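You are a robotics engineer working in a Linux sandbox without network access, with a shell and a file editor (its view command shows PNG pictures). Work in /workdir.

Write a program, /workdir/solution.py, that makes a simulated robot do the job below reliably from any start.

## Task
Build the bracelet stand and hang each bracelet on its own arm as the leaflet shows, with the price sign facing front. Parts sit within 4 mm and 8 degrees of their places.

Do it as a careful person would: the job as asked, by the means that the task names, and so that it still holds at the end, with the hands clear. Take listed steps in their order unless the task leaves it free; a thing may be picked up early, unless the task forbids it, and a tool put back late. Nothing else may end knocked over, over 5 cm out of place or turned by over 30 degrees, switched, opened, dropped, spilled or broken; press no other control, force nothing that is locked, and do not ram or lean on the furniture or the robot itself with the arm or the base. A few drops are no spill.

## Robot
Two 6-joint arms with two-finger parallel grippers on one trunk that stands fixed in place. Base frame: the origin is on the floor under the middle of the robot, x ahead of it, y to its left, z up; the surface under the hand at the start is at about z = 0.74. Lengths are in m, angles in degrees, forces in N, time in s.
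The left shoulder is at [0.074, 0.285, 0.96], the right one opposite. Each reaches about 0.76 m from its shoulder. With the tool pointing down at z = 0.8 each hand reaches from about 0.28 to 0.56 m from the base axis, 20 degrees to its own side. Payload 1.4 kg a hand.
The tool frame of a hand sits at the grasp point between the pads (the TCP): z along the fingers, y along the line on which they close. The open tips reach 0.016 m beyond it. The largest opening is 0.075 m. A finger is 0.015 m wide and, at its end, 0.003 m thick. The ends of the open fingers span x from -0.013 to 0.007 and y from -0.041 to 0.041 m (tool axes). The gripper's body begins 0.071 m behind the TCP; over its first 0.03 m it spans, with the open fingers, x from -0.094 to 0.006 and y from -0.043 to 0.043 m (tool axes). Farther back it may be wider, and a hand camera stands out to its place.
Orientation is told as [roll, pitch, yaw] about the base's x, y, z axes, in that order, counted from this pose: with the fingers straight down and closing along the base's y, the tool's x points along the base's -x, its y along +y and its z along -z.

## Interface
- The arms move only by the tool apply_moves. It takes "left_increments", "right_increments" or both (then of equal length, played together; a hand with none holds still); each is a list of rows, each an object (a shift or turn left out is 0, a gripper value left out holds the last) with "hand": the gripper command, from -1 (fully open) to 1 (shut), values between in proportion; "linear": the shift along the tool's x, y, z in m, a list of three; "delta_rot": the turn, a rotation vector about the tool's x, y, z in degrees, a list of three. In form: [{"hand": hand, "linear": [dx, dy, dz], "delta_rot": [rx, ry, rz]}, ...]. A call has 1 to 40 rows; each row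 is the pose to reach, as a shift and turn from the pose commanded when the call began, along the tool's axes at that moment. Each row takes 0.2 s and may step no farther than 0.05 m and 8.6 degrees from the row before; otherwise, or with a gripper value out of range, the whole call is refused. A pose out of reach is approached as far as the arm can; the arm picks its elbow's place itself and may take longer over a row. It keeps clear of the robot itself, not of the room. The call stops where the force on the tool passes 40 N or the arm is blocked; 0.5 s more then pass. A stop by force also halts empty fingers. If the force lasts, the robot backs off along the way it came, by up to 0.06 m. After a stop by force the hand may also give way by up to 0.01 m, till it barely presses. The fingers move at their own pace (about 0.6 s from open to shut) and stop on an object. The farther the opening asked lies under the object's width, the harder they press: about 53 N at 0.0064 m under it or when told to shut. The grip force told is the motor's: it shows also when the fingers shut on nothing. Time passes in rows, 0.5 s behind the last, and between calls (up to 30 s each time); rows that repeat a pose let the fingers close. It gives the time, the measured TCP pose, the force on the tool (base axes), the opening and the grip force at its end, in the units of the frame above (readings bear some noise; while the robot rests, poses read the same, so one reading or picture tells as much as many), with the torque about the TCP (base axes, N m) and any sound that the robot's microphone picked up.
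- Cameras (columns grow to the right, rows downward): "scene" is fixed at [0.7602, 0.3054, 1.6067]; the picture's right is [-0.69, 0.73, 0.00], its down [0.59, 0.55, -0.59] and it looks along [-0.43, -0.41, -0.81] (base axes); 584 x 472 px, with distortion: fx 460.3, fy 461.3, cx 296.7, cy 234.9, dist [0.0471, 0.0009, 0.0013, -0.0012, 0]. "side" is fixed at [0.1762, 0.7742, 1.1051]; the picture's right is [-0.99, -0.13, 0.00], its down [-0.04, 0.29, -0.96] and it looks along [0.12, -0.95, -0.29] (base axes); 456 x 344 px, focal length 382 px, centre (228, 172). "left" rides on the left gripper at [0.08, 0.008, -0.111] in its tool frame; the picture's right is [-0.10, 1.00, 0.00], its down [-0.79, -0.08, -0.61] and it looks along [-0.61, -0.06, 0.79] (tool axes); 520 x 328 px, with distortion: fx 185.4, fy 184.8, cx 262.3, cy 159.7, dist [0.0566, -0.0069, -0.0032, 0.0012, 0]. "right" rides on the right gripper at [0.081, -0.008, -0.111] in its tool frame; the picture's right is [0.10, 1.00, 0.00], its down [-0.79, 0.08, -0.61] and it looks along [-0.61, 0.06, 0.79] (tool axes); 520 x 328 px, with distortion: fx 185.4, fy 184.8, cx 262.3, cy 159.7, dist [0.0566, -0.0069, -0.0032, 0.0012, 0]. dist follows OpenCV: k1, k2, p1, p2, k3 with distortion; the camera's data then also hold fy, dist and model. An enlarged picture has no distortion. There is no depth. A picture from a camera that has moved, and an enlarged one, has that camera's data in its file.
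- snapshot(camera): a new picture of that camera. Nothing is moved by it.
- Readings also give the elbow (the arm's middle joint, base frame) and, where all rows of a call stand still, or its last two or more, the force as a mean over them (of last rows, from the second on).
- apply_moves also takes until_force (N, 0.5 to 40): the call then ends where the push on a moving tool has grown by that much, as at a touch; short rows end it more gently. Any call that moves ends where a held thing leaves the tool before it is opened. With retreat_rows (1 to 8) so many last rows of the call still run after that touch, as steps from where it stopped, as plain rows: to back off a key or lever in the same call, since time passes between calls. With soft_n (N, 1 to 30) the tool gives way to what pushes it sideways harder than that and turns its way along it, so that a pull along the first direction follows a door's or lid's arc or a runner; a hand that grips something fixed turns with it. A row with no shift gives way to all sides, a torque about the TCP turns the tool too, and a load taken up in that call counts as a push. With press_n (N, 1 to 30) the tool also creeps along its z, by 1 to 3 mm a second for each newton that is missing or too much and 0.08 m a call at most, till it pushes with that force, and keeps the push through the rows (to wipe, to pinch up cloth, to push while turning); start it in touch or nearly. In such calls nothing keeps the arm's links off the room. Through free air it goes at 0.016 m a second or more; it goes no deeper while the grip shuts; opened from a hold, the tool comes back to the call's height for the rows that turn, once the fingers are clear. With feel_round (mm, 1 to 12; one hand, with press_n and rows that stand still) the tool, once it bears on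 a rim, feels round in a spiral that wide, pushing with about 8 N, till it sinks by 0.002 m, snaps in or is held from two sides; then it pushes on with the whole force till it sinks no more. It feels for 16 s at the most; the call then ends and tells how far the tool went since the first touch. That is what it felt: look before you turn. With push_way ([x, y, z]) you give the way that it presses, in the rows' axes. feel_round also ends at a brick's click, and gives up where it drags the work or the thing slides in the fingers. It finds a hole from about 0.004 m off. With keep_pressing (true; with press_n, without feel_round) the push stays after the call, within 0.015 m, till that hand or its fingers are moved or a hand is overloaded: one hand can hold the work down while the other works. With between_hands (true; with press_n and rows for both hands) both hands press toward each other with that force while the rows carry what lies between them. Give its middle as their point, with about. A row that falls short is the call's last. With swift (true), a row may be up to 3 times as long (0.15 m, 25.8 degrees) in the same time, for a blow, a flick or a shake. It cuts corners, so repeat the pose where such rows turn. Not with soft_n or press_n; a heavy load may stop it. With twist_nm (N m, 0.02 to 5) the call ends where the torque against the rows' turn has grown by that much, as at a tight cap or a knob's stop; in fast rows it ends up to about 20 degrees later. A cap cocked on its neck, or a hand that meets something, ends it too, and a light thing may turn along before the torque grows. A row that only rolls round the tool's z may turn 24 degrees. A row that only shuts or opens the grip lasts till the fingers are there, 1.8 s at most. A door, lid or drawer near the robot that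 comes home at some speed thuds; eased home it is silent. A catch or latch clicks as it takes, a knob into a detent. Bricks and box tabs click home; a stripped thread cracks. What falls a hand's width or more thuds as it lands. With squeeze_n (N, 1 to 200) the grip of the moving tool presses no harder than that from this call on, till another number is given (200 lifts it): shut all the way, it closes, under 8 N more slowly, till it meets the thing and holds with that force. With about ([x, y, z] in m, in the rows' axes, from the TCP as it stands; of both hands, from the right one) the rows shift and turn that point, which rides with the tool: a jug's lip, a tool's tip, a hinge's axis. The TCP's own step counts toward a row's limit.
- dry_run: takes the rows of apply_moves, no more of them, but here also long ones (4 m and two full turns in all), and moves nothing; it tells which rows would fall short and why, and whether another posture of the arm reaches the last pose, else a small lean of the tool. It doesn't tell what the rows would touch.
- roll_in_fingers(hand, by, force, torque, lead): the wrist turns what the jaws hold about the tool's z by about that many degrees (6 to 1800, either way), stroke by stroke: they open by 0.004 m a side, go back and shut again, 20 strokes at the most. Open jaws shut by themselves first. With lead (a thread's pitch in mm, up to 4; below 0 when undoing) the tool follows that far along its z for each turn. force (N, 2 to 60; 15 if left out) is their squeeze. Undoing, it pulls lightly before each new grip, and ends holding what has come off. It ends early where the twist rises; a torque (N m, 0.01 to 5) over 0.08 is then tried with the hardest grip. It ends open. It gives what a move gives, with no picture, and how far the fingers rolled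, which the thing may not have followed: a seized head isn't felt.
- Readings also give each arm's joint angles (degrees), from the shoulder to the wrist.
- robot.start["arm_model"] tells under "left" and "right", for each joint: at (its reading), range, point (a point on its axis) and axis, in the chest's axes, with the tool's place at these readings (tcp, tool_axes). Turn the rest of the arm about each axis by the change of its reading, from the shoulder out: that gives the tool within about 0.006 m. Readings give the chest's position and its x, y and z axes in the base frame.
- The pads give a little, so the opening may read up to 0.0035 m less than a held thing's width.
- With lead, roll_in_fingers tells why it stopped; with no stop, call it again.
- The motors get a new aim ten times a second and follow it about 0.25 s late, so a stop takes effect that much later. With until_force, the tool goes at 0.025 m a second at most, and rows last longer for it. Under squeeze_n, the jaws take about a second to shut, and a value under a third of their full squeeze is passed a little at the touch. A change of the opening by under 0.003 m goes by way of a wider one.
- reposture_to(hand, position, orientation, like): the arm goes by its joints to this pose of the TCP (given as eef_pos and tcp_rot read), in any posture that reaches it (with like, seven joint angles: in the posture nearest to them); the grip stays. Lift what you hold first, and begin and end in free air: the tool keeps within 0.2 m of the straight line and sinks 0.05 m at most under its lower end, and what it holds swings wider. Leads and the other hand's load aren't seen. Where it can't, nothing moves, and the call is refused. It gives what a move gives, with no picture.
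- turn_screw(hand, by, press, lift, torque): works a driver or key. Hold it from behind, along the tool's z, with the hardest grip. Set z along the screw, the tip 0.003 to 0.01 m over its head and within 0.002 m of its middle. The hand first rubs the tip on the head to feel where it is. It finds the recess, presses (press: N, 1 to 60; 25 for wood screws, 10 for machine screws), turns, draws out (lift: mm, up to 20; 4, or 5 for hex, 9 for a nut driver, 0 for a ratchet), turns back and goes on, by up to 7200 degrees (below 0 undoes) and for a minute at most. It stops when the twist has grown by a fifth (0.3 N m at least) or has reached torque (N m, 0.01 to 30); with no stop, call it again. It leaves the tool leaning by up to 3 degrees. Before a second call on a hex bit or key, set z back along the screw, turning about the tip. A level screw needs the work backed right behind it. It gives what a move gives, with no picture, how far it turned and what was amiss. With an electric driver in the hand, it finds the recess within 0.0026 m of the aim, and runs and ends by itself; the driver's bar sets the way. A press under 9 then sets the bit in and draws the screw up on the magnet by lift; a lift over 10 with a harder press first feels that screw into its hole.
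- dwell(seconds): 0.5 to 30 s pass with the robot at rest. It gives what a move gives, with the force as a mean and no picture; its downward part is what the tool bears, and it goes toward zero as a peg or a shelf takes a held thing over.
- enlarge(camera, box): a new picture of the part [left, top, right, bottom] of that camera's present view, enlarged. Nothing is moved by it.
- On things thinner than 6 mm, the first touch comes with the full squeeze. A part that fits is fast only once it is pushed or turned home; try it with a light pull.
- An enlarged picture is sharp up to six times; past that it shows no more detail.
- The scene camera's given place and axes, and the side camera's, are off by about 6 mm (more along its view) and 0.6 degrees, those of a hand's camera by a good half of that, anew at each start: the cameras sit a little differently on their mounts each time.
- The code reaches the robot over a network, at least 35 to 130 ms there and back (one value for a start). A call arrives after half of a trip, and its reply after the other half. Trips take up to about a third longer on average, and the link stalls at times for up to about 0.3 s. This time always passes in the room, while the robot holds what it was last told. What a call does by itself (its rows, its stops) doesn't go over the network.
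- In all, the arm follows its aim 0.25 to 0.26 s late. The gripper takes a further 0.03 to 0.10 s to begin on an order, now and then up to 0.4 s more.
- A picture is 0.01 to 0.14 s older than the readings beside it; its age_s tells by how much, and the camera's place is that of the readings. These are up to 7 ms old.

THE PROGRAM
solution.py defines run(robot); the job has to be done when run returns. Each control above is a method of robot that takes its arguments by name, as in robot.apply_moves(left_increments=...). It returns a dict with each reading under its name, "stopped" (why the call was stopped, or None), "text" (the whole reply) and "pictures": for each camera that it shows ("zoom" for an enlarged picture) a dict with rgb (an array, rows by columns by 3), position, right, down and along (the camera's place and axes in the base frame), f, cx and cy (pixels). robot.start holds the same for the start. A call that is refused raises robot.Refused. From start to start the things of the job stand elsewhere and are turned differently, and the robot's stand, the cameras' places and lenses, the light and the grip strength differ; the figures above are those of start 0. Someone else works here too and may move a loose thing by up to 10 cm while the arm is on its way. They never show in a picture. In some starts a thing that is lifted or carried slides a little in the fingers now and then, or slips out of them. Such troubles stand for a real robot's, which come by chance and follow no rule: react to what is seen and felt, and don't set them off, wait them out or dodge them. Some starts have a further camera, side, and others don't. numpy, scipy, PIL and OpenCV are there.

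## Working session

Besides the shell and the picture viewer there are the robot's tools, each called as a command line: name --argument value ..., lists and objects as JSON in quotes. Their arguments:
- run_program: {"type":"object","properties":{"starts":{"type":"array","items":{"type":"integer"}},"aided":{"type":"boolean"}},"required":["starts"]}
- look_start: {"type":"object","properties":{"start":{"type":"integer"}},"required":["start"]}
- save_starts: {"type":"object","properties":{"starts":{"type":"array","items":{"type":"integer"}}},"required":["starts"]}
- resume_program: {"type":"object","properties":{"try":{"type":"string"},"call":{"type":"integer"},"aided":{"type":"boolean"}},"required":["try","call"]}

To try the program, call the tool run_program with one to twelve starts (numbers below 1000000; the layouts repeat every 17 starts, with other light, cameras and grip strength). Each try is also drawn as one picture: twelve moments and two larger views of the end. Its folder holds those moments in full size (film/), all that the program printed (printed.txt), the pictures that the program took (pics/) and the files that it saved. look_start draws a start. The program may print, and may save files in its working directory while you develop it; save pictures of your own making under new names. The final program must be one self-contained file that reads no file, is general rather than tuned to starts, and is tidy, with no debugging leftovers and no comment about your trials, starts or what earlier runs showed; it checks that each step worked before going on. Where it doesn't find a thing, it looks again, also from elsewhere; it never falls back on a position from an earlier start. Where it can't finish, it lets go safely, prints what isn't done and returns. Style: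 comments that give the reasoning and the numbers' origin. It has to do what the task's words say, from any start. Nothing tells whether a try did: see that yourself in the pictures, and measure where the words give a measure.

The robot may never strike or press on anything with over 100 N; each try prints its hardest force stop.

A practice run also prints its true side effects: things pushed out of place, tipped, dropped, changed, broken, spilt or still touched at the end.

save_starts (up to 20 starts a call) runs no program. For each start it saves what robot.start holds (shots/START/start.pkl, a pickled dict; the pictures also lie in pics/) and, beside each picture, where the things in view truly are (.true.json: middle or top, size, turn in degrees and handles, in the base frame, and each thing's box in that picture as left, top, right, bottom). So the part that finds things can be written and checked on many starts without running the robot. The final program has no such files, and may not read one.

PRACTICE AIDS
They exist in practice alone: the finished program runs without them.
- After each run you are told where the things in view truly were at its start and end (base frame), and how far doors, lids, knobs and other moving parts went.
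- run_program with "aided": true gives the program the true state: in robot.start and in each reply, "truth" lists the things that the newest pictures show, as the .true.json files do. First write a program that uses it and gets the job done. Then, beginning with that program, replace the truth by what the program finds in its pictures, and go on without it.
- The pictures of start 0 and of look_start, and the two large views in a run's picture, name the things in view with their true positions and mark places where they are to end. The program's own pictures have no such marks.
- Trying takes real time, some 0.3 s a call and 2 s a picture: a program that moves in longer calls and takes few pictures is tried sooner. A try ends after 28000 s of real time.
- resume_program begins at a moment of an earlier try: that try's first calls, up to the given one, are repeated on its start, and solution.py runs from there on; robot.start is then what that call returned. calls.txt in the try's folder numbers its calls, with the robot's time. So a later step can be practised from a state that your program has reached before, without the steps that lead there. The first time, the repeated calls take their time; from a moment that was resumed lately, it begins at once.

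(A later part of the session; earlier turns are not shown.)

```bash
cd /workdir; cat src/f_looking.py src/g_planning.py
```

```text
# -------------------------------------------------------------------------------------------- looking

def raw_pixels(lens, camera, points):
    """Where points fall in a camera's plain picture, and whether they are within it."""
    c = apply(inv(camera), points)
    flat = c[:, :2] / np.maximum(c[:, 2:], 1e-3)
    k1, k2 = lens.get("dist", (0, 0))[:2]
    r2 = np.minimum((flat ** 2).sum(1, keepdims=True), 3)
    u = flat * (1 + k1 * r2 + k2 * r2 ** 2) * lens["f"] + [lens["cx"], lens["cy"]]
    return u, ((u > 4) & (u < np.array(lens["rgb"].shape[1::-1]) - 5)).all(1)


def unhidden(eye, points, things):
    free = np.ones(len(points), bool)
    for shape, T in things:
        back = inv(T)
        free &= ~shape.hides(apply(back, points), apply(back, [eye])[0], -0.001)
    return free


def share_seen(world, name, points, *without):
    """The share of some points that a camera sees, were it not for the bodies named."""
    camera = world.cameras[name].pose
    things = [(b.shape, b.pose) for b in world.bodies if b not in without]
    things += [(Balls(arm.balls(), RADII), EYE) for arm in world.arms]
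    return np.mean(raw_pixels(world.lenses[name], camera, points)[1] & unhidden(camera[:3, 3], points, things))


def picture(world, name, points=None):
    """A new view of all that a camera sees, or an enlarged one of some points."""
    lens = world.lenses[name]
    size = np.array(lens["rgb"].shape[1::-1])
    low, high = 0 * size, size
    if points is not None:
        u = np.clip(raw_pixels(lens, world.cameras[name].pose, points)[0], 0, size)
        # Enlarging gains detail up to six times.
        span = size * np.clip(((np.ptp(u, axis=0) + 8) / size).max(), 1 / 6, 1)
        low = np.clip((u.max(0) + u.min(0) - span) / 2, 0, size - span)
        high = low + span
    reply = world.call("enlarge", camera=name, box=[int(round(x)) for x in (*low, *high)])
    return View(world, name, reply["pictures"]["zoom"])


def cube(pose, half):
    return apply(pose, np.array(rectangle(2, 2, -1) + rectangle(2, 2, 1)) * half)


def hull_of(body, margin=0.012):
    return cube(body.pose @ at(*body.shape.middle), np.ptp(body.shape.corners, axis=0) / 2 + margin)


def in_hand(local, shift, degrees):
    """Covariance of a held part, in its own axes, from standard deviations in the tool's."""
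    A = adjoint(inv(local))
    return A @ spread(shift, degrees) @ A.T


def neighbours(world, centre, *without):
    near = [(b.shape.distance(apply(inv(b.pose), [centre]))[0], b) for b in world.bodies
            if b.kind not in FIXTURES + ("slot",) and b not in without]
    return [b for distance, b in sorted(near, key=lambda n: n[0])[:6] if distance < 0.1]


def second_fit(view, body, shifted):
    """Matches a body that fits poorly; if shifted, also as if it, what bears it or the looking arm had moved."""
    world = view.world
    # What is joined to it must fit as well. Where that has been seen in its place, only the body can have moved.
    kin = [b for b in world.bodies if b is not body and b.root is body.root and in_sight(view, b) > 3]
    steady = any(view.matched.get(b, (0, 0, 0))[2] > 30 for b in kin)
    bodies = [body] + [b for b in kin if not steady and b.kind not in BRACELETS][:4]
    best = Match(view, bodies, 4)
    for size in (0.3, 1) * shifted:
        if best.quality[0] < 0.72:
            before, node = world.snapshot(), body
            while isinstance(node, Body) and (node is body or not steady):
                node.loosen(node.give * size ** 2)
                node = node.parent
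            for arm in {body.root.parent, view.parent.parent} - {None}:
                arm.loosen(4 * size ** 2)
            match = Match(view, bodies, int(20 * size))
            if (match.quality[0] > max(best.quality[0] + 0.12, 0.72) and match.score > best.score + 0.03
                    and match.length[0] > 0.6 * best.length[0]):
                best = match
            else:
                world.restore(before)
    good = best.support[0] > 0.58 and best.weakest[0] > 0.25
    if good:
        best.commit()
    return bool(good)


def fit(view, bodies, extras=(), shifted=True):
    """Matches bodies, and extras where they fit. Tells for each body: True, False, or None if it is unseen."""
    verdict, together = dict.fromkeys(bodies), [*bodies, *extras]
    while together:
        match = Match(view, together, 4)
        seen = [b for b, length in zip(together, match.length) if length >= 8]
        good = [b for b, quality in zip(together, match.quality) if quality > (0.8 if b in bodies else 0.7)]
        verdict.update({b: b in good for b, length in zip(together, match.length) if length >= 16 and b in bodies})
        if good == seen:
            match.commit()
            break
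        together = good
    return {b: second_fit(view, b, shifted) if seen is False else seen for b, seen in verdict.items()}


def look(world, name, bodies, points, enlarged=True, shifted=True):
    """Takes a picture and matches the bodies named, along with what else stands about the points."""
    view = picture(world, name, points if enlarged else None)
    verdict = fit(view, bodies, neighbours(world, points.mean(0), *bodies), shifted)
    world.remove(view)
    return verdict


def go_and_see(hand, points, *without, across=None, floor=TABLE):
    """Brings the hand's camera to where it sees the points; if across is given, at right angles to that."""
    world, n, centre = hand.world, 1500, points.mean(0)
    mount = world.cameras[hand.name].local
    # The upper third of the picture is free of the fingers.
    rays = np.c_[uniform(-0.6, 0.6, n), uniform(-0.6, -0.25, n), np.ones(n)]
    ranges = uniform(0.17, 0.42, n)
    spots = apply(mount, rays / norm(rays, axis=1)[:, None] * ranges[:, None])
    poses = tool(*centre, uniform(-180, 180, n), uniform(0, 80, n)) @ rz(uniform(-100, 100, n)) @ at(*-spots.T)
    q, eyes = inverse(hand.side, poses), (poses @ mount)[:, :3, 3]
    costs = 8 * ranges + norm((q - hand.angles) * hand.LEVER, axis=1) + uniform(0, 0.3, n)
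    if across is not None:
        costs += 3 * abs((eyes - centre) / ranges[:, None] @ across)
    order = np.flatnonzero((headroom(q) > 4) & (poses[:, 2, 3] > floor + 0.04))
    order = order[np.argsort(costs[order])][:300]
    obstacles = hand.obstacles()
    things = hand.obstacles(*without)
    order = order[hand.room(q[order], obstacles) > 0.025] if len(order) else order
    for i in sorted(order[:80], key=lambda i: costs[i] - 4 * unhidden(eyes[i], points, things).mean())[:3]:
        try:
            hand.travel(poses[i])
            return True
        except Trouble:
            pass
    return False


# ------------------------------------------------------------------------------------ choosing grasps

# The open fingers keep this far from a part, and come and go along this much of the tool's axis.
PLAY, BACK = 0.007, 0.036
# A part waits this far over its joint; a shorter move would be spoilt by the joints' sticking.
HOVER = 0.012
# The costs below are rough risks on one scale, on which passing a part to the other hand counts this much.
PASSING = 2.5

Hold = namedtuple("Hold", "cost hand grasp width poses")


class Site:
    """Where a part is taken or left: the poses that it may have, and the shifts that lead it away."""

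    def __init__(self, poses, way, costs=0.0):
        self.poses, self.way = np.reshape(poses, (-1, 4, 4)), np.array(way, float)
        self.costs = costs * np.ones(len(self.poses))

    def stops(self, H):
        """Hand poses that the site calls for, each with the gap between the pads and the part."""
        return ([(H @ at(z=-back), PLAY) for back in (0, BACK / 2, BACK)]
                + [(at(*shift) @ H, 0) for shift in self.way])

    def postures(self, hand, grasps, slack):
        """Cost for each grasp and each of the poses, from the nearness of the joints' ends."""
        H = (self.poses[None] @ grasps[:, None]).reshape(-1, 4, 4)
        index = np.flatnonzero(headroom(inverse(hand.side, H)) > -slack)
        least = np.min([headroom(inverse(hand.side, T)) for T, _ in self.stops(H[index])], 0)
        costs = np.full(len(H), np.inf)
        costs[index] = np.where(least > -slack, 2.5 * np.exp(-least / 7), np.inf)
        return costs.reshape(len(grasps), -1) + self.costs

    def crowding(self, hand, grasps, widths, costs, obstacles, slack):
        """Adds to such costs, for each grasp's best poses, what the nearness of obstacles is worth."""
        most = min(max(12, 1500 // len(costs)), costs.shape[1])
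        costs = np.where(costs <= np.sort(costs, 1)[:, most - 1:most], costs, np.inf)
        g, p = np.nonzero(np.isfinite(costs))
        room = np.full(len(g), 0.03)
        for T, play in self.stops(self.poses[p] @ grasps[g]):
            i = np.flatnonzero(room > -0.001 * slack)
            if len(i):
                points = arm_balls(hand.side, inverse(hand.side, T[i]), widths[g[i]] + 2 * play)
                room[i] = np.minimum(room[i], arm_room(points, obstacles))
        costs[g, p] += np.where(room > -0.001 * slack, 5 * np.exp(-np.maximum(room, -0.004) / 0.004), np.inf)
        return costs


class Joint:
    """A plug-in joint. The part sinks by depth to its seat on the parent; tip is its spot that enters first."""

    def __init__(self, parent, seat, depth, lead_in, tip=EYE):
        self.parent, self.seat, self.depth, self.lead_in, self.tip = parent, seat, depth, lead_in, tip

    def pose(self, height=0.0):
        return self.parent.pose @ at(z=height) @ self.seat

    @property
    def mouth(self):
        return self.pose(self.depth) @ self.tip

    @property
    def guess(self):
        """The pose of a part in this joint, its covariance and its parent."""
        return self.seat, spread([0.0003, 0.0003, 0.001], 0.7), self.parent

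    def take(self, part):
        part.put(*self.guess)
        part.give = spread([0.0005, 0.0005, 0.005], 1.5)

    def holds(self, part):
        return part.parent is self.parent and (part.bears or gap(part.local @ self.tip, self.seat @ self.tip)[0] < 0.003)

    def site(self, part):
        return Site(self.pose() @ part.shape.turns, [(0, 0, self.depth / 2), (0, 0, self.depth + HOVER)])


class Peg:
    """A bracelet's place on an arm of a bar."""
    # The ring's inside, and how far its middle hangs under the bar's axis.
    INSIDE = Beads.CIRCLE - Beads.BEAD
    DROOP = INSIDE - 0.0155

    def __init__(self, parent, x):
        self.parent, self.seat = parent, at(x, 0, -self.DROOP) @ rz(90)

    @property
    def guess(self):
        return self.seat, spread([0.002, 0.004, 0.001], [4, 5, 8]), self.parent

    def take(self, part):
        part.put(*self.guess)

    def holds(self, part):
        return part.parent is self.parent and abs(part.local[0, 3] - self.seat[0, 3]) < 0.022

    def site(self, part):
        """The ring is let go just over the bar and may lean for the hand's sake, as it swings straight by itself."""
        bar = self.parent.pose
        yaw, lean = (a.ravel() for a in np.meshgrid([-20, -10, 0, 10, 20], [-24, -12, 0, 12, 24]))
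        poses = at(z=0.003) @ bar @ self.seat @ at(z=self.INSIDE) @ rz(yaw) @ rx(lean) @ at(z=-self.INSIDE)
        way = [np.sign(self.seat[0, 3]) * out * bar[:3, 0] + [0, 0, 0.005] for out in (0, 0.028, 0.056)]
        others = [(b.shape, b.pose) for b in part.world.bodies if b not in (part, self.parent)]
        balls = part.shape.balls
        room = np.min([clearance(apply(at(*s) @ poses, balls[:, :3]), balls[:, 3], others) for s in way], 0)
        costs = (yaw / 16) ** 2 + (lean / 20) ** 2 + 3 * np.exp(-room / 0.003)
        keep = np.argsort(costs)[:13]
        return Site(chain(poses[keep], part.shape.turns), way, np.repeat(costs[keep], len(part.shape.turns)))


def best_holds(hand, sites, grasps, widths, costs, obstacles, slack=0.0):
    """Grasps that serve at all the sites, best first. slack (degrees and mm) is for a grasp already made."""
    tables = []
    for site in sites:
        tables.append(np.vstack([site.postures(hand, grasps[i:i + 100], slack) for i in range(0, len(grasps), 100)]))
        keep = np.isfinite(tables[-1]).any(1)
        grasps, widths, costs, tables = grasps[keep], widths[keep], costs[keep], [t[keep] for t in tables]
        if not keep.any():
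            return []
    least = costs + sum(t.min(1) for t in tables)
    order, found = np.argsort(least), []
    for first in range(0, min(len(order), 1200), 100):
        i, rated = order[first:first + 100], []
        if len(found) > 30 and min(f.cost for f in found) < least[i[0]] + 0.3:
            break
        for site, table in zip(sites, tables):
            if len(i):
                rated.append(site.crowding(hand, grasps[i], widths[i], table[i], obstacles, slack))
                keep = np.isfinite(rated[-1]).any(1)
                i, rated = i[keep], [r[keep] for r in rated]
        found += [Hold(costs[k] + sum(r[n].min() for r in rated), hand, grasps[k], widths[k],
                       [site.poses[r[n].argmin()] for site, r in zip(sites, rated)]) for n, k in enumerate(i)]
    return sorted(found, key=lambda f: f.cost)


def hand_balls(hold):
    """The balls of a hand that holds a part or backs away from it, in the part's frame."""
    fingers = [apply(at(y=s * (hold.width / 2 + play)), FINGER_BALLS[:, :3] * [1, s, 1])
               for play in (0, PLAY) for s in (1, -1)]
    return apply(hold.grasp, np.vstack([np.array(ARM_BALLS[6])[:, :3]] + fingers))


def sharing(first, second):
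    """For each pair from two lists of holds, the cost of having both hands on the part."""
    radii = np.r_[RADII[HAND], RADII[FINGERS]]
    theirs = np.vstack([hand_balls(hold) for hold in second])
    gaps = np.array([((cdist(theirs, hand_balls(hold)) - radii).min(1).reshape(len(second), -1) - radii).min(1)
                     for hold in first])
    return np.where(gaps > 0.004, PASSING + 5 * np.exp(-abs(gaps) / 0.005), np.inf)


def meeting(giver, taker, part, obstacles):
    """A pose of the part in free air at which one hold can follow the other; None if there is none."""
    one, two = giver.hand.side, taker.hand.side
    poses = forward(one, uniform(LOW + 8, HIGH - 8, (20000, 6))) @ inv(giver.grasp)
    poses = poses[(abs(poses[:, :3, 3] - [0.4, 0, 1.02]) < [0.2, 0.25, 0.16]).all(1)]
    poses = (at(*RANDOM.normal(0, 0.04, (3, 12, 1))) @ poses).reshape(-1, 4, 4)
    q = np.array([inverse(side, poses @ hold.grasp @ at(z=-back))
                  for back in (0, BACK + 0.02) for side, hold in ((one, giver), (two, taker))])
    spare = headroom(q).min(0)
    for i in np.argsort(-spare)[:40]:
        a, b = arm_balls(one, q[0, i], giver.width), arm_balls(two, q[1, i], taker.width)
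        apart = cdist(a, b) - RADII - RADII[:, None]
        apart[HAND, HAND] = 1
        load = apply(poses[i], part.shape.balls[:, :3])
        if (spare[i] > 4 and apart.min() > 0.025 and arm_room(np.array([a, b]), obstacles).min() > 0.028
                and clearance(load[None], part.shape.balls[:, 3], obstacles)[0] > 0.028):
            return poses[i]
    return None


def plan(part, goal):
    """The holds that bring a part to its goal, from the first (or present) one on.

    The last has the part's final pose; one that takes the part from the other hand has their meeting pose first.
    """
    hands = part.world.arms
    obstacles = [(SHAPES["trunk"], EYE)] + [(b.shape, b.pose) for b in part.world.bodies if b is not part]
    there, (grasps, widths, costs) = goal.site(part), part.shape.grasps(4000)
    if part.kind in POSTS or part.kind in ("cone", "sign"):
        # The hand's own camera sees the joint only in this band before the fingers.
        costs = costs + 0.8 * (abs(inv(grasps)[:, 0, 3] - 0.042) > 0.033)

    def some(hand, site):
        """Holds of all sorts that serve at one site."""
        found = best_holds(hand, [site], grasps[::3], widths[::3], 0 * costs[::3], obstacles)[:60]
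        own = {g.tobytes(): c for g, c in zip(grasps, costs)}
        found = [hold._replace(cost=hold.cost + own[hold.grasp.tobytes()]) for hold in found]
        return found + best_holds(hand, [site], grasps[1::3], widths[1::3], costs[1::3], obstacles)[:40]

    if part.parent in hands:
        here, now = None, Hold(0, part.parent, inv(part.local), part.parent.opening, [])
        direct = best_holds(now.hand, [there], now.grasp[None], np.array([now.width]), np.zeros(1), obstacles, 1.5)
    else:
        here = Site(part.pose, [(0, 0, 0.015), (0, 0, 0.032)])
        direct = sum((best_holds(hand, [here, there], grasps, widths, costs, obstacles)[:1] for hand in hands), [])
    best = min(direct, key=lambda hold: hold.cost, default=None)
    bound = np.inf if best is None else best.cost - (0 if here else 3)
    if bound < PASSING + 1:
        return [best]
    firsts = {hand: some(hand, here) if here else [now] * (hand is now.hand) for hand in hands}
    lasts = {hand: some(hand, there) for hand in hands}
    chains = []
    for hand in (hand for hand in hands if firsts[hand]):
        start, direct_ends, own_ends = firsts[hand], lasts[hand.other], lasts[hand]
        before = np.array([hold.cost for hold in start])[:, None]
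        if direct_ends:
            total = before + sharing(start, direct_ends) + [hold.cost for hold in direct_ends]
            chains += [(total[i, j], [start[i], direct_ends[j]]) for j, i in enumerate(total.argmin(0))]
        if own_ends:
            # The other hand holds the part for a moment, so that this one can take it anew.
            middles = [Hold(costs[k], hand.other, grasps[k], widths[k], []) for k in choice(len(grasps), 80)]
            into, onward = before + sharing(start, middles), sharing(middles, own_ends) + [h.cost for h in own_ends]
            chains += [(into[:, m].min() + hold.cost + onward[m].min(),
                        [start[into[:, m].argmin()], hold, own_ends[onward[m].argmin()]]) for m, hold in enumerate(middles)]
    for cost, holds in sorted(chains, key=lambda c: c[0])[:25]:
        if cost < bound:
            poses = [meeting(a, b, part, obstacles) for a, b in zip(holds, holds[1:])]
            if all(pose is not None for pose in poses):
                return holds[:1] + [hold._replace(poses=[pose] + hold.poses) for hold, pose in zip(holds[1:], poses)]
    if best is None:
        raise Trouble(f"no grasp brings the {part.kind} to its place")
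    return [best]
```

```bash
cd /workdir; cat src/h_skills.py
```

```text
# ------------------------------------------------------------------------------------- handling a part

class Missing(Trouble):
    """A thing is not where it was thought to be."""

    def __init__(self, body, why="is not in its place"):
        super().__init__(f"the {body.kind} {why}")
        self.body = body


def make_sure(hand, body):
    """Sees a body where it is thought to be, with another camera or from elsewhere if need be."""
    world, spots = hand.world, apply(body.pose, [p for _, p in body.shape.spots])
    for name in (hand.name, "scene", hand.other.name):
        if share_seen(world, name, spots, body) > 0.3 and look(world, name, [body], hull_of(body, 0.025))[body]:
            return
    if not hand.other.held and go_and_see(hand.other, spots, body):
        look(world, hand.other.name, [], spots, enlarged=False)
        seen = look(world, hand.other.name, [body], hull_of(body, 0.025))[body]
        hand.other.park()
        if seen:
            return
    raise Missing(body)


def look_round(hand, centre, *bodies):
    """Ties the hand to all that stands about a place, and makes sure of the bodies named."""
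    for body, seen in look(hand.world, hand.name, bodies, centre[None], enlarged=False).items():
        if seen is False:
            make_sure(hand, body)


def check_hold(hand):
    """Finds out how the part sits in the fingers, where it may have slid or turned."""
    part = hand.held
    if not hand.grips():
        raise Missing(part, "has slipped out of the fingers")
    part.loosen(in_hand(part.local, [0.001, 0.0001, 0.001], [0.2, 1, 0.2]))
    make_sure(hand, part)


def close_on(hold, part):
    """Brings a hand to a part that stands somewhere or is held by the other hand, and shuts it there.

    Gives the part's pose in the hand.
    """
    hand, world = hold.hand, part.world

    def aim(back):
        return part.pose @ hold.grasp @ at(z=-back)

    hand.travel(aim(BACK), hold.width + 2 * PLAY, short=0.06)
    look_round(hand, part.pose[:3, 3], part)
    hand.travel(aim(BACK))
    for back in (BACK / 2, 0):
        make_sure(hand, part)
        hand.slide(aim(back))
    # The pads set three of the six freedoms right as they shut.
    local = inv(hold.grasp @ from_twist(to_twist(inv(aim(0)) @ hand.pose) * [1, 0, 1, 0, 1, 0]))
    hand.grip(0)
    hand.width = hold.width
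    if not (hand.grips() and hold.width - 0.005 < hand.opening < hold.width + 0.004):
        hand.grip(hold.width + 2 * PLAY)
        hand.slide(hand.pose @ at(z=-BACK))
        raise Missing(part, "is not between the fingers")
    return local


def grasp(hold, part):
    local = close_on(hold, part)
    part.put(local, in_hand(local, [0.001, 0.0004, 0.001], [1, 2, 1]), hold.hand)
    part.give = in_hand(local, [0.012, 0.001, 0.012], [1.5, 10, 1.5])
    hold.hand.load(part)


def let_go(hand):
    hand.load(None)
    hand.grip(hand.width + 2 * PLAY)
    hand.slide(hand.pose @ at(z=-BACK))


def comes_along(hand, bearer, seat):
    """Whether the thing that the held part stood in looks rather lifted with it than left behind."""
    world = hand.world
    view, before = picture(world, hand.name), world.snapshot()
    left = Match(view, [bearer], 4).score
    bearer.put(inv(seat), spread(0.002, 2), hand.held)
    lifted = Match(view, [bearer], 4).score
    world.restore(before)
    world.remove(view)
    print("   along %.2f %.2f" % (left, lifted))
    return lifted > max(left + 0.2, 0.6)


def pick(hold, part):
    hand, bearer, seat = hold.hand, part.parent, part.local
    hand.other.park()
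    grasp(hold, part)
    start = hand.pose
    if bearer is not None and part.kind in POSTS:
        # A tenon can wedge in its hole.
        hand.slide(at(z=0.014) @ start, step=0.003)
        if comes_along(hand, bearer, seat):
            hand.slide(start, step=0.002)
            part.put(seat, spread(0.0005, 1), bearer)
            let_go(hand)
            raise Missing(bearer, "was lifted with the " + part.kind)
    hand.slide(at(z=0.032) @ start, step=0.003)
    check_hold(hand)


def take_over(hold, part):
    giver = hold.hand.other
    hold.hand.park()
    giver.travel(hold.poses[0] @ inv(part.local))
    check_hold(giver)
    grasp(hold, part)
    let_go(giver)
    check_hold(hold.hand)


def shaken(hand, parent):
    """Any touch may have nudged the stand, bent the arm or turned the part between the pads."""
    hand.held.loosen(in_hand(hand.held.local, [0.0007, 0.0001, 0.0007], [0.1, 0.5, 0.1]))
    parent.root.loosen(resting(parent.root.pose, 0.001, 0.3, 0.01))
    hand.loosen(0.3)


def watch(hand, parent, spot, half, within):
    """Looks at the held part and its parent about a spot, till their gap there is known within so much."""
    world, part = hand.world, hand.held

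    def look_with(name):
        # The hand's own camera sees a bracelet edge on, so another view may overrule it.
        if share_seen(world, name, cube(spot, half / 2), part, parent) > 0.3:
            look(world, name, [part, parent], cube(spot, half), shifted=part.kind in BRACELETS)

    def doubt():
        A = adjoint(inv(at(*spot[:3, 3])) @ part.pose)[:3]
        values, vectors = np.linalg.eigh(A @ world.doubt(part, parent) @ A.T * np.outer([1, 1, 0.5], [1, 1, 0.5]))
        return np.sqrt(values[-1]), vectors[:, -1]

    if not hand.grips() or False in look(world, hand.name, [part, parent], cube(spot, half), shifted=False).values():
        check_hold(hand)
        look_round(hand, spot[:3, 3], parent)
        look_with(hand.name)
    for name in (hand.other.name, "scene"):
        if doubt()[0] > within * 0.7:
            look_with(name)
    for _ in range(2):
        if doubt()[0] > within and go_and_see(hand.other, cube(spot, half / 2), part, parent, across=doubt()[1]):
            look_round(hand.other, spot[:3, 3])
            look_with(hand.other.name)
    print("   doubt %.2f" % (doubt()[0] * 1e3))


def plug(hold, part, joint):
    """Sets the held part into its joint, sees it home and lets go."""
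    hand, parent, depth = hold.hand, joint.parent, joint.depth
    part.reframe(inv(hold.poses[-1]) @ joint.pose())
    # A degree's turn moves the ends of the sign by all of its slot's play.
    half, askew = (0.04, 0.4) if part.kind == "sign" else (0.02, 1.0)

    def aim(height, shift=(0, 0), yaw=0):
        return joint.pose(height) @ at(*shift) @ rz(yaw) @ inv(part.local)

    def tip():
        return (part.local @ joint.tip)[:3, 3]

    def offset():
        return apply(inv(joint.pose() @ joint.tip) @ hand.pose, [tip()])[0]

    def poised(shift, askew):
        return hand.poised(aim(depth - joint.lead_in, shift), tip(), HOVER + joint.lead_in, askew)

    def wiggle(middle):
        """Small rounds under a light push keep the joints from sticking, so that the hole can lead the part."""
        height = offset()[2] - 0.005
        hand.slide(*[aim(height, middle + 0.0008 * rz(a)[:2, 0], 2 * askew * rz(a)[1, 0]) for a in range(45, 720, 60)],
                   aim(height, middle), force=0 * UP, point=UP)
        print("   wiggled", offset() * 1e3)

    def enter(shift):
        shaken(hand, parent)
        for _ in range(2):
            watch(hand, parent, joint.mouth @ at(z=HOVER / 2), half, 0.0005)
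            print("   offset", offset() * 1e3)
            if hand.line_up(lambda: poised(shift, askew), askew) < 0.5:
                break
        hand.lower(tip(), offset()[2] - depth + 0.005)
        print("   lowered", offset() * 1e3)
        if offset()[2] > depth - 0.004:
            wiggle(np.zeros(2))
        return offset()[2] < depth - 0.003

    def sink():
        for _ in range(2):
            for newtons in (0, 4, 8):
                if offset()[2] > 0.001:
                    hand.slide(aim(-0.002, offset()[:2] / 2), step=0.002, force=-newtons * UP, point=joint.mouth[:3, 3])
                    print("   pushed", newtons, offset() * 1e3)
            shaken(hand, parent)
            watch(hand, parent, joint.mouth, half, 0.001)
            print("   offset", offset() * 1e3)
            if offset()[2] < 0.0025:
                return True
            wiggle(np.zeros(2))
        return False

    hand.other.park()
    hand.travel(aim(depth + HOVER + 0.004), short=0.05)
    check_hold(hand)
    look_round(hand, joint.mouth[:3, 3], parent, part)
    # The soft wrist lets a blocked part skid away from it but not toward it, so the aim is a little short.
    strut = apply(inv(joint.mouth), [links(hand.side, hand.reach(aim(depth)))[4][:3, 3]])[0]
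    short = joint.lead_in / 3 * np.clip(5 * strut[:2] / max(strut[2], 0.01), -1, 1)
    hand.travel(at(z=0.002) @ forward(hand.side, poised(short, 0)))
    for attempt in range(12):
        # Should the sight be a little off, later tries scatter round the aim.
        if enter(short + RANDOM.normal(0, 0.00015 * min(attempt, 5), 2)):
            if sink():
                break
            hand.slide(aim(depth + 0.003, offset()[:2]), aim(depth + HOVER), step=0.002)
        else:
            hand.lower(tip(), offset()[2] - depth - HOVER)
    else:
        raise Trouble(f"the {part.kind} does not enter its joint")
    joint.take(part)
    let_go(hand)
    make_sure(hand, part)


def hang(hold, part, peg):
    """Threads the held bracelet onto its bar and lets go."""
    hand, bar = hold.hand, peg.parent
    local, way = inv(bar.pose) @ hold.poses[-1], peg.site(part).way

    def aim(shift):
        return at(*shift) @ bar.pose @ local @ inv(part.local)

    hand.other.park()
    hand.travel(aim(way[-1]), short=0.05)
    check_hold(hand)
    look_round(hand, bar.pose[:3, 3], bar, part)
    hand.travel(aim(way[-1]))
    look_round(hand, bar.pose[:3, 3], bar, part)
    shaken(hand, bar)
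    watch(hand, bar, bar.pose @ at(np.sign(local[0, 3]) * 0.09), 0.05, 0.0012)
    hand.slide(*[aim(shift) for shift in way[::-1]], aim([0, 0, 0]))
    part.reframe(min(part.shape.turns, key=lambda T: gap(peg.seat, local @ T)[1]))
    peg.take(part)
    let_go(hand)
    make_sure(hand, part)


def set_down(hand):
    """Puts the held part on a free patch of the table."""
    part, world = hand.held, hand.world
    obstacles, n = hand.obstacles(), 300
    places = at(uniform(0.25, 0.6, n), hand.side * uniform(-0.1, 0.55, n), TABLE + 0.002) @ rz(uniform(-180, 180, n))
    poses = chain(places, part.shape.rests, part.shape.turns[::len(part.shape.turns) // 8 + 1])
    balls = part.shape.balls
    poses = poses[clearance(apply(poses, balls[:, :3]), balls[:, 3], obstacles, 0, 0.05) > 0.04]
    # It must lie safely, so the lower its middle the better.
    site = Site(poses, [(0, 0, 0.03)], 100 * (apply(poses, [part.shape.middle])[:, 0, 2] - TABLE))
    holds = best_holds(hand, [site], inv(part.local)[None], np.array([hand.width]), np.zeros(1), obstacles, 1.5)
    if not holds:
        raise Trouble(f"no place to set the {part.kind} down")
    pose = holds[0].poses[0]
    hand.travel(at(z=0.03) @ pose @ inv(part.local))
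    look_round(hand, pose[:3, 3])
    hand.slide(pose @ inv(part.local))
    part.put(at(z=-0.002) @ pose, resting(pose, 0.005, 6))
    let_go(hand)


def drag(post, shift):
    """Shifts the stand over the table by a post that stands in it."""
    world, base = post.world, post.parent
    obstacles = [(SHAPES["trunk"], EYE)] + [(b.shape, b.pose) for b in world.bodies if b is not post]
    grasps, widths, costs = post.shape.grasps(3000)
    # Held low, the post levers least in its hole.
    costs += 30 * (apply(post.pose, grasps[:, :3, 3])[:, 2] - TABLE)
    holds = [h for hand in world.arms for h in best_holds(hand, [Site(post.pose, [shift])], grasps, widths, costs, obstacles)[:1]]
    if not holds:
        raise Trouble("no grasp to shift the stand by")
    hold = min(holds, key=lambda h: h.cost)
    hand, goal = hold.hand, post.pose[:3, 3] + shift
    hand.other.park()
    local = close_on(hold, post)
    for _ in range(3):
        rest = (goal - (hand.pose @ local)[:3, 3]) * [1, 1, 0]
        if norm(rest) > 0.005:
            hand.slide(at(*rest) @ hand.pose, step=0.002, force=0 * UP, point=UP)
    moved = at(*((hand.pose @ local)[:3, 3] - post.pose[:3, 3]) * [1, 1, 0]) @ base.pose
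    base.put(moved, resting(moved, 0.004, 3))
    let_go(hand)
    look_round(hand, goal, base, post)
```

```bash
cd /workdir; cat src/i_job.py; cat dev/harness.py dev/exp3.py dev/mk.sh dev/ed.py dev/pk.py
```

```text
# -------------------------------------------------------------------------------------------- the job

# Views that between them cover the table, for the left hand: x, y, z, yaw, tilt. They differ widely in
# posture, which lets the filter tell the joints' errors from the things' places.
SURVEY = [(0.30, 0.40, 1.02, 10, 8), (0.40, 0.30, 1.03, 0, 20), (0.30, 0.30, 1.01, -90, 0),
          (0.30, 0.08, 1.0, -90, 0), (0.30, 0.12, 1.02, -25, 8), (0.27, 0.25, 1.01, -40, -3)]


# Large and tall things are sought first; what they account for is no evidence for the rest.
THINGS = ["base", "rack", "tall post", "medium post", *FIXTURES, "bar 1", "bar 2", "bar 3", *BRACELETS, "sign",
          "short post", "cone"]


class Job:
    def __init__(self, robot):
        self.world = World(robot)
        self.hands = self.world.arms
        self.things = {name: Body(self.world, name.rstrip(" 123")) for name in THINGS}
        self.slots = {self.things[colour]: Body(self.world, "slot") for colour in BRACELETS}
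        # The parts that have been handled, with the goals where they may be found.
        self.handled = {}
        self.surveyed = self.roomy = False

    def prepare(self):
        """Ties each hand's camera to its fingers and clears the view."""
        world = self.world
        for hand in self.hands:
            x, y, _ = hand.pose[:3, 3]
            hand.drive(hand.between(hand.angles, hand.reach(tool(x - 0.02, y, 1.02, 0, 6)), 0.02)[1:], grip=FULL_OPEN)
            view = picture(world, hand.name, cube(hand.pose, (0.01, 0.05, 0.018)))
            match = Match(view, [Fingertip(hand, 1), Fingertip(hand, -1)], 6, 0.8)
            if match.score > 0.55:
                match.commit()
            world.remove(view)
            hand.park()

    def keep_view(self, hand, points=None):
        view = picture(self.world, hand.name, points)
        view.attach(None)
        return view

    def survey(self):
        """Pictures of the whole table from the free hands, each time from somewhat different places."""
        views = []
        for hand in self.hands:
            hand.park()
        for hand in (hand for hand in self.hands if not hand.held):
            hand.grip(0.004)
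            for x, y, z, yaw, tilt in SURVEY + self.surveyed * RANDOM.normal(0, [0.01, 0.02, 0, 8, 3], (len(SURVEY), 5)):
                # A view that the stand is in the way of is raised.
                poses = tool(x, y * hand.side, z + np.array([0, 0.03, 0.06]), yaw * hand.side, tilt)
                q = inverse(hand.side, poses)
                for pose in poses[(headroom(q) > 0) & (hand.room(np.nan_to_num(q), hand.obstacles()) > 0.025)][:1]:
                    with suppress(Trouble):
                        hand.travel(pose)
                        views.append(self.keep_view(hand))
            hand.park()
        return views

    def stands(self, body, views):
        """Whether nothing in the views speaks against where a body is thought to be."""
        if body.lost:
            return False
        # A post that bears a bar is hard to see, but cannot have moved without it.
        if body.kind in FIXTURES or body.parent in self.hands or body.kind in POSTS and body.bears:
            return True
        before = self.world.snapshot()
        if confirm(body, views, unseen=1) > (0.55 if body.kind in BRACELETS else 0.7):
            return True
        self.world.restore(before)
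        return False

    def guesses(self, body, views, trust):
        """Where a body may be; its present place gets a bonus of trust."""
        evidence, goal = Evidence(views, WORK_AREA, body), self.handled.get(body)
        if body.parent in self.hands:
            n = 300
            slid = at(RANDOM.normal(0, 0.015, n), 0, RANDOM.normal(0, 0.015, n)) @ ry(RANDOM.normal(0, 30, n))
            guesses = [(evidence.score(body.shape, body.parent.pose @ T), T, in_hand(T, [0.004, 0.001, 0.004], [2, 6, 2]),
                        body.parent) for T in slid @ body.local]
            guesses = sorted(guesses, key=lambda g: -g[0])[:8]
        else:
            guesses = guesses_for(body, evidence, self.surveyed)
            if goal is not None:
                guesses.insert(0, (evidence.score(body.shape, goal.parent.pose @ goal.seat) + 0.2, *goal.guess))
        if not body.lost:
            guesses.insert(0, (evidence.score(body.shape, body.pose) + trust, body.local, body.give / 4, body.parent))
        return guesses

    def seek(self, body, views, trust):
        """Puts a body where the views make it likeliest; tells whether they bear that out well."""
        before, give = body.pose, body.give
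        support = best_guess(body, views, self.guesses(body, views, trust), *((12, 10) if body.kind == "base" else (4, 3)))
        stayed = gap(before, body.pose)[0] < 0.008
        if stayed:
            body.give = give
        T = body.pose
        if body in self.slots and abs(T[2, 3] - TABLE - body.shape.rests[0, 2, 3]) < 0.005:
            # A bracelet that stands upright is in a slot of a holder.
            self.slots[body].local = at(T[0, 3], T[1, 3], TABLE) @ rz(np.degrees(np.arctan2(-T[0, 1], T[1, 1])))
        print("   seek", body.kind, "%.2f" % support, body.pose[:3, 3] * 1e3, stayed)
        return support > (0.55 if stayed and self.surveyed else 0.73)

    def look_closer(self, body, views, trust):
        """Takes a hand to the likeliest places of a body in turn, till one is borne out."""
        visited = []
        while len(visited) < 4 and len(views) < 30:
            poses = [pose if parent is None else parent.pose @ pose for _, pose, _, parent in self.guesses(body, views, 0)]
            poses = [body.pose] * (not body.lost) + poses
            poses = [pose for pose in poses if all(gap(pose, place)[0] > 0.05 for place in visited)] + poses
            if not poses:
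                return
            visited.append(poses[0])
            spots = apply(poses[0], [p for _, p in body.shape.spots])
            for hand in sorted((h for h in self.hands if not h.held), key=lambda h: -h.side * spots[0, 1]):
                hand.other.park()
                if go_and_see(hand, spots, body, floor=TABLE + 0.1):
                    views.append(self.keep_view(hand))
                    fit(views[-1], [], neighbours(self.world, spots.mean(0), body))
                    if self.seek(body, views, trust):
                        return
                    break

    def take_stock(self, suspect=None):
        """Finds all things, or those again that are no longer where they were."""
        world, doubtful = self.world, []
        for view in list(world.views):
            world.remove(view)
        views = self.survey()
        for name, body in self.things.items():
            if body is suspect or not self.stands(body, views):
                # Small things have look-alikes in the clutter, so it takes more to believe that they have moved.
                trust = 0.4 if body is not suspect and body.shape.draw else 0.1
                if not self.seek(body, views, trust) and name not in FIXTURES:
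                    doubtful.append((body, views, trust))
            if name == "medium post" and not self.surveyed:
                # The large things, now known, tie the fixed camera to the hands.
                views.append(picture(world, "scene"))
                match = Match(views[-1], [b for b in world.bodies if not b.lost] or [body], 8)
                if match.score > 0.6:
                    match.commit()
        for doubt in doubtful:
            self.look_closer(*doubt)
        for view in views:
            world.remove(view)
        self.surveyed = True

    def steps(self):
        """The leaflet's steps as (part, goal); within a step the place farthest from the robot comes first."""
        things, base = self.things, self.things["base"]
        posts = sorted(POSTS, key=lambda name: -(base.pose @ at(y=POSTS[name][1]))[0, 3])
        # The bars are alike. The farthest suits the farthest post, as the hand must lean for both.
        bars = sorted((things[f"bar {k}"] for k in "123"), key=lambda bar: (bar.parent not in self.hands, -bar.pose[0, 3]))
        mounted = {bar.parent.kind: bar for bar in bars if isinstance(bar.parent, Body)}
        loose = [bar for bar in bars if bar not in mounted.values()]
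        bars = {name: mounted.get(name) or loose.pop(0) for name in posts}
        rings = sorted(BRACELETS, key=lambda c: (BRACELETS[c][0] != "tall post", posts.index(BRACELETS[c][0])))
        return ([(things[name], Joint(base, at(0, POSTS[name][1], BASE_TOP - TENON), TENON, 0.0015)) for name in posts]
                + [(bars[name], Joint(things[name], at(z=POSTS[name][0] - TENON + BAR_HALF), TENON, 0.0015, at(z=-BAR_HALF)))
                   for name in posts]
                + [(things["cone"], Joint(base, at(*CONE_HOLE, BASE_TOP - 0.012), 0.012, 0.001)),
                   (things["sign"], Joint(base, at(*SIGN_SLOT, BASE_TOP - SIGN_DEPTH), SIGN_DEPTH, 0.0005))]
                + [(things[c], Peg(bars[BRACELETS[c][0]], BRACELETS[c][1])) for c in rings])

    def undone(self):
        return [(part, goal) for part, goal in self.steps() if not goal.holds(part)]

    def hardship(self, shift):
        """The cost of the hardest placing that is still to come, were the stand shifted so."""
        world, base = self.world, self.things["base"]
        before, worst = world.snapshot(), 0
        base.local = at(*shift) @ base.local
        for part, goal in self.undone():
            obstacles = [(SHAPES["trunk"], EYE)] + [(b.shape, b.pose) for b in world.bodies if b is not part]
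            site, grasps = goal.site(part), part.shape.grasps(2500)
            worst = max(worst, min((h.cost for hand in self.hands for h in best_holds(hand, [site], *grasps, obstacles)),
                                   default=20))
            goal.take(part)
        world.restore(before)
        return worst

    def make_room(self):
        """Shifts the stand where it stands too near the robot or too far; it must stay within 5 cm."""
        base, now = self.things["base"], self.hardship([0, 0, 0])
        print("   hardship", now)
        if now > 5:
            rim = apply(base.pose, line(at(y=-0.13), at(y=0.13), 0.02)[:, None, :3, 3] + [(x, 0, 0.013) for x in (-0.1, 0, 0.1)])
            others = [(b.shape, b.pose) for b in self.world.bodies if b.root is not base]
            shifts = [s for s in apply(rz(around(90)), [(0.038, 0, 0)])[:, 0] if clearance(rim + s, 0, others).min() > 0.006]
            costs = [self.hardship(shift) for shift in shifts]
            print("   hardship", shifts, costs)
            if costs and min(costs) < now - 1.5:
                drag(self.things["medium post"], shifts[np.argmin(costs)])
        self.roomy = True

    def deliver(self, part, goal):
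        if part.lost or goal.parent.lost:
            raise Missing(part if part.lost else goal.parent, "has not been found")
        for hand in self.hands:
            if hand.held not in (None, part):
                set_down(hand)
        for _ in range(6):
            holds = plan(part, goal)
            if part.parent not in self.hands:
                pick(holds[0], part)
                self.handled[part] = goal
            elif len(holds) > 1:
                take_over(holds[1], part)
            else:
                return (plug if isinstance(goal, Joint) else hang)(holds[0], part, goal)
        raise Trouble(f"the {part.kind} finds no hold that suits its place")

    def recover(self, trouble, failures):
        """Brings the hands and the knowledge of the scene back into order."""
        for hand in self.hands:
            hand.back_off()
        if isinstance(trouble, Missing) or failures > 1:
            self.take_stock(getattr(trouble, "body", None))
        # A hold that has failed three times is given up for a new one.
        for hand in self.hands:
            if hand.held and failures % 3 == 0:
                set_down(hand)

    def work(self):
        """Goes through the steps till a last survey finds them all done, or till eight tries in a row fail."""
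        trouble, failures = None, 0
        for _ in range(50):
            try:
                if trouble:
                    self.recover(trouble, failures)
                if not self.surveyed:
                    self.prepare()
                if not (self.surveyed and self.undone()):
                    self.take_stock()
                if not self.undone():
                    return
                if not self.roomy and self.undone()[0][0].kind not in POSTS:
                    self.make_room()
                self.deliver(*self.undone()[0])
                trouble, failures = None, 0
            except Trouble as error:
                print("Trying again:", error)
                trouble, failures = error, failures + 1
                if failures == 8:
                    return

    def leave(self):
        """Puts down what is still held and takes the hands clear, with three tries for each."""
        for hand in self.hands * 3:
            with suppress(Trouble):
                hand.back_off()
                if hand.held:
                    set_down(hand)
                hand.park()


def run(robot):
    job = Job(robot)
    job.work()
    job.leave()
    undone = [part.kind + " bracelet" * (part.kind in BRACELETS) for part, _ in job.undone()]
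    print("Not in place: " + ", ".join(undone) if undone else "The stand is built and the bracelets hang on it.")


# ======================================================================= development only
import os, pickle, time, json, io, zlib
np.set_printoptions(precision=1, suppress=True, linewidth=200)
DEV = dict(calls=0, pics=0, log=[], t=0, draw=True)
MM = np.array([1e3] * 3 + [57.3] * 3)
def sig(world, a, b): return np.sqrt(abs(np.diag(world.doubt(a, b)))) * MM
def overlay(view, bodies, z=1):
    W = view.world; im = cv2.resize(view.rgb, None, fx=z, fy=z, interpolation=cv2.INTER_CUBIC); C = inv(view.pose)
    for b, col in zip(bodies, [(0, 255, 255), (255, 255, 0)] * 20):
        P, u, n = view.trace(b.shape, C @ b.pose, [(o.shape, C @ o.pose, -2e-4) for o in W.bodies if o is not b], b.kind != 'fingertip')
        for x, y in (u + .5) * z - .5: cv2.circle(im, (int(round(x * 16)), int(round(y * 16))), 10, col, -1, cv2.LINE_AA, 4)
    return im
_fit = fit
def fit(view, bodies, extras=(), shifted=True):
    before = [inv(view.pose) @ b.pose for b in bodies]
    state = io.BytesIO(); Saver(state).dump((view, bodies, extras, shifted))
    v = _fit(view, bodies, extras, shifted); DEV['pics'] += 1
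    os.makedirs('dbg', exist_ok=True)
    if False in v.values(): open(f"dbg/{DEV['pics']:03d}.pk", 'wb').write(zlib.compress(state.getvalue(), 1))
    print(f"  p{DEV['pics']} c{DEV['calls']} {view.name} f{view.f:.0f}", '; '.join(f"{b.kind} {v[b]} %.2f/%.2f/%d" % view.matched.get(b, (0, 0, 0)) + " moved %.1f/%.1f" % tuple(np.array(gap(T, inv(view.pose) @ b.pose)) * [1e3, 1]) for b, T in zip(bodies, before)), '+%d/%d' % (sum(b in view.matched for b in extras), len(extras)) if extras else '')
    os.makedirs('dbg', exist_ok=True); im = overlay(view, [*bodies, *extras]); cv2.putText(im, f"p{DEV['pics']} {view.name}", (4, 14), 0, .5, (255, 255, 255), 1)
    cv2.imwrite(f"dbg/{DEV['pics']:03d}.jpg", im[..., ::-1], [1, 90])
    return v
_call = World.call
def call(self, control, **a):
    r = _call(self, control, **a); DEV['calls'] += 1; DEV['reply'] = r; DEV['t'] = r.get('t', DEV['t'])
    extra = [l for l in r['text'].split('\n') if not l.startswith(('t:', 'left_', 'right_', 'chest', 'left joints', 'right joints'))]
    if extra and control != 'enlarge': print('  >>', DEV['calls'], control, extra)
    return r
World.call = call
def traced(name):
    f = globals()[name]
    def g(*a, **k):
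        print(f"{name} c{DEV['calls']} t{DEV['t']:.0f} cpu{time.process_time():.0f}", *[x.kind if isinstance(x, Body) else x.name if isinstance(x, Hand) else '%s cost %.1f at %s' % (x.hand.name, x.cost, inv(x.grasp)[:3, 3] * 1e3) for x in a if isinstance(x, (Body, Hand, Hold))])
        return f(*a, **k)
    globals()[name] = g
for n in 'pick take_over plug hang go_and_see set_down drag'.split(): traced(n)
_slide = Hand.slide
def slide(self, *poses, **k):
    _slide(self, *poses, **k)
    P = self.held.local if self.held else EYE
    print(f"  slide c{DEV['calls']} miss", ((self.pose @ P)[:3, 3] - (poses[-1] @ P)[:3, 3]) * 1e3, '%.1f deg' % gap(self.pose, poses[-1])[1], 'Fz %.0f' % self.wrench[2], 'w %.1f' % (self.opening * 1e3), 'kg %.2f' % self.friction.trim[12] if self.held else '')
Hand.slide = slide
class Saver(pickle.Pickler):
    def persistent_id(self, o):
        if isinstance(o, Shape): return next(k for k, s in SHAPES.items() if s is o)
        if o is DEV.get('robot') and o is not None: return 'ROBOT'
        if isinstance(o, type) and o.__module__ == Hand.__module__: return 'class:' + o.__name__
class Loader(pickle.Unpickler):
    def persistent_load(self, k): return DEV['robot'] if k == 'ROBOT' else globals()[k[6:]] if k.startswith('class:') else SHAPES[k]
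def checkpoint(job, *more):
    with open(f"ck{DEV['calls']}.pkl", 'wb') as f: Saver(f).dump((job, more, DEV['calls'], DEV['pics']))
    print('checkpoint', DEV['calls'], 't', DEV['t'])
def restore(path):
    job, more, DEV['calls'], DEV['pics'] = Loader(open(path, 'rb')).load()
    return (job, *more)
import sys
class Tee:
    """keeps the long log in a file, so that the tool's reply stays short"""
    def __init__(self): self.f = open('log.txt', 'w', buffering=1)
    def write(self, s): self.f.write(s)
    def flush(self): pass
def say(*a): print(*a); print(*a, file=sys.__stdout__)
_deliver=Job.deliver
def deliver(self,part,goal):
    checkpoint(self); c=DEV['calls']; _deliver(self,part,goal)
    print('DONE',part.kind,DEV['calls']-c,to_twist(inv(goal.seat)@part.local)*MM); DEV['sum'].append(f"{part.kind.split()[0]}:{DEV['calls']-c}")
Job.deliver=deliver
_recover=Job.recover
def recover(self,trouble,failures):
    DEV['sum'].append(f"[c{DEV['calls']} p{DEV['pics']} {trouble}]"); print('RECOVER',DEV['calls'],trouble); checkpoint(self,str(trouble),getattr(trouble,'body',None),failures); _recover(self,trouble,failures)
Job.recover=recover
_call2=World.call
def call2(self,control,**a):
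    if DEV['calls']>DEV.get('cap',1200) or time.time()-DEV['t0']>3600: raise RuntimeError('cap')
    return _call2(self,control,**a)
World.call=call2
_run=run
def run(robot):
    DEV['robot']=robot; sys.stdout=Tee(); DEV['sum']=[]; DEV['t0']=time.time()
    try: _run(robot)
    except Exception as e:
        import traceback; say('cap' if str(e)=='cap' else traceback.format_exc()[-700:])
    say(' '.join(DEV['sum']),'| calls',DEV['calls'],'cpu %.0f'%time.process_time(),'real %.0f'%(time.time()-DEV['t0']))
#!/bin/bash
# usage: mk.sh exp   -> solution.py = src + harness + exp
cd /workdir; python dev/build.py; cat dev/sol.py dev/harness.py dev/$1.py > solution.py; python -m py_compile solution.py
def sub(path, old, new, count=1):
    path='/workdir/src/'+path; s=open(path).read(); assert old in s, (path, old); open(path,'w').write(s.replace(old,new,count))
def between(path, a, b, new):
    path='/workdir/src/'+path; s=open(path).read(); i=s.index(a); j=s.index(b,i) if b else len(s); open(path,'w').write(s[:i]+new+s[j:])
import sys,io,zlib,pickle,glob,types
src=open('/workdir/dev/sol.py').read()+open('/workdir/dev/harness.py').read()
exec(compile(src,'sol','exec'),globals())
DEV['robot']=None
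def load(run,n): return Loader(io.BytesIO(zlib.decompress(open(glob.glob(f'/workdir/runs/{run}*/dbg/{n:03d}.pk')[0],'rb').read()))).load()
def ck(run,n): return restore(glob.glob(f'/workdir/runs/{run}*/ck{n}.pkl')[0])
```

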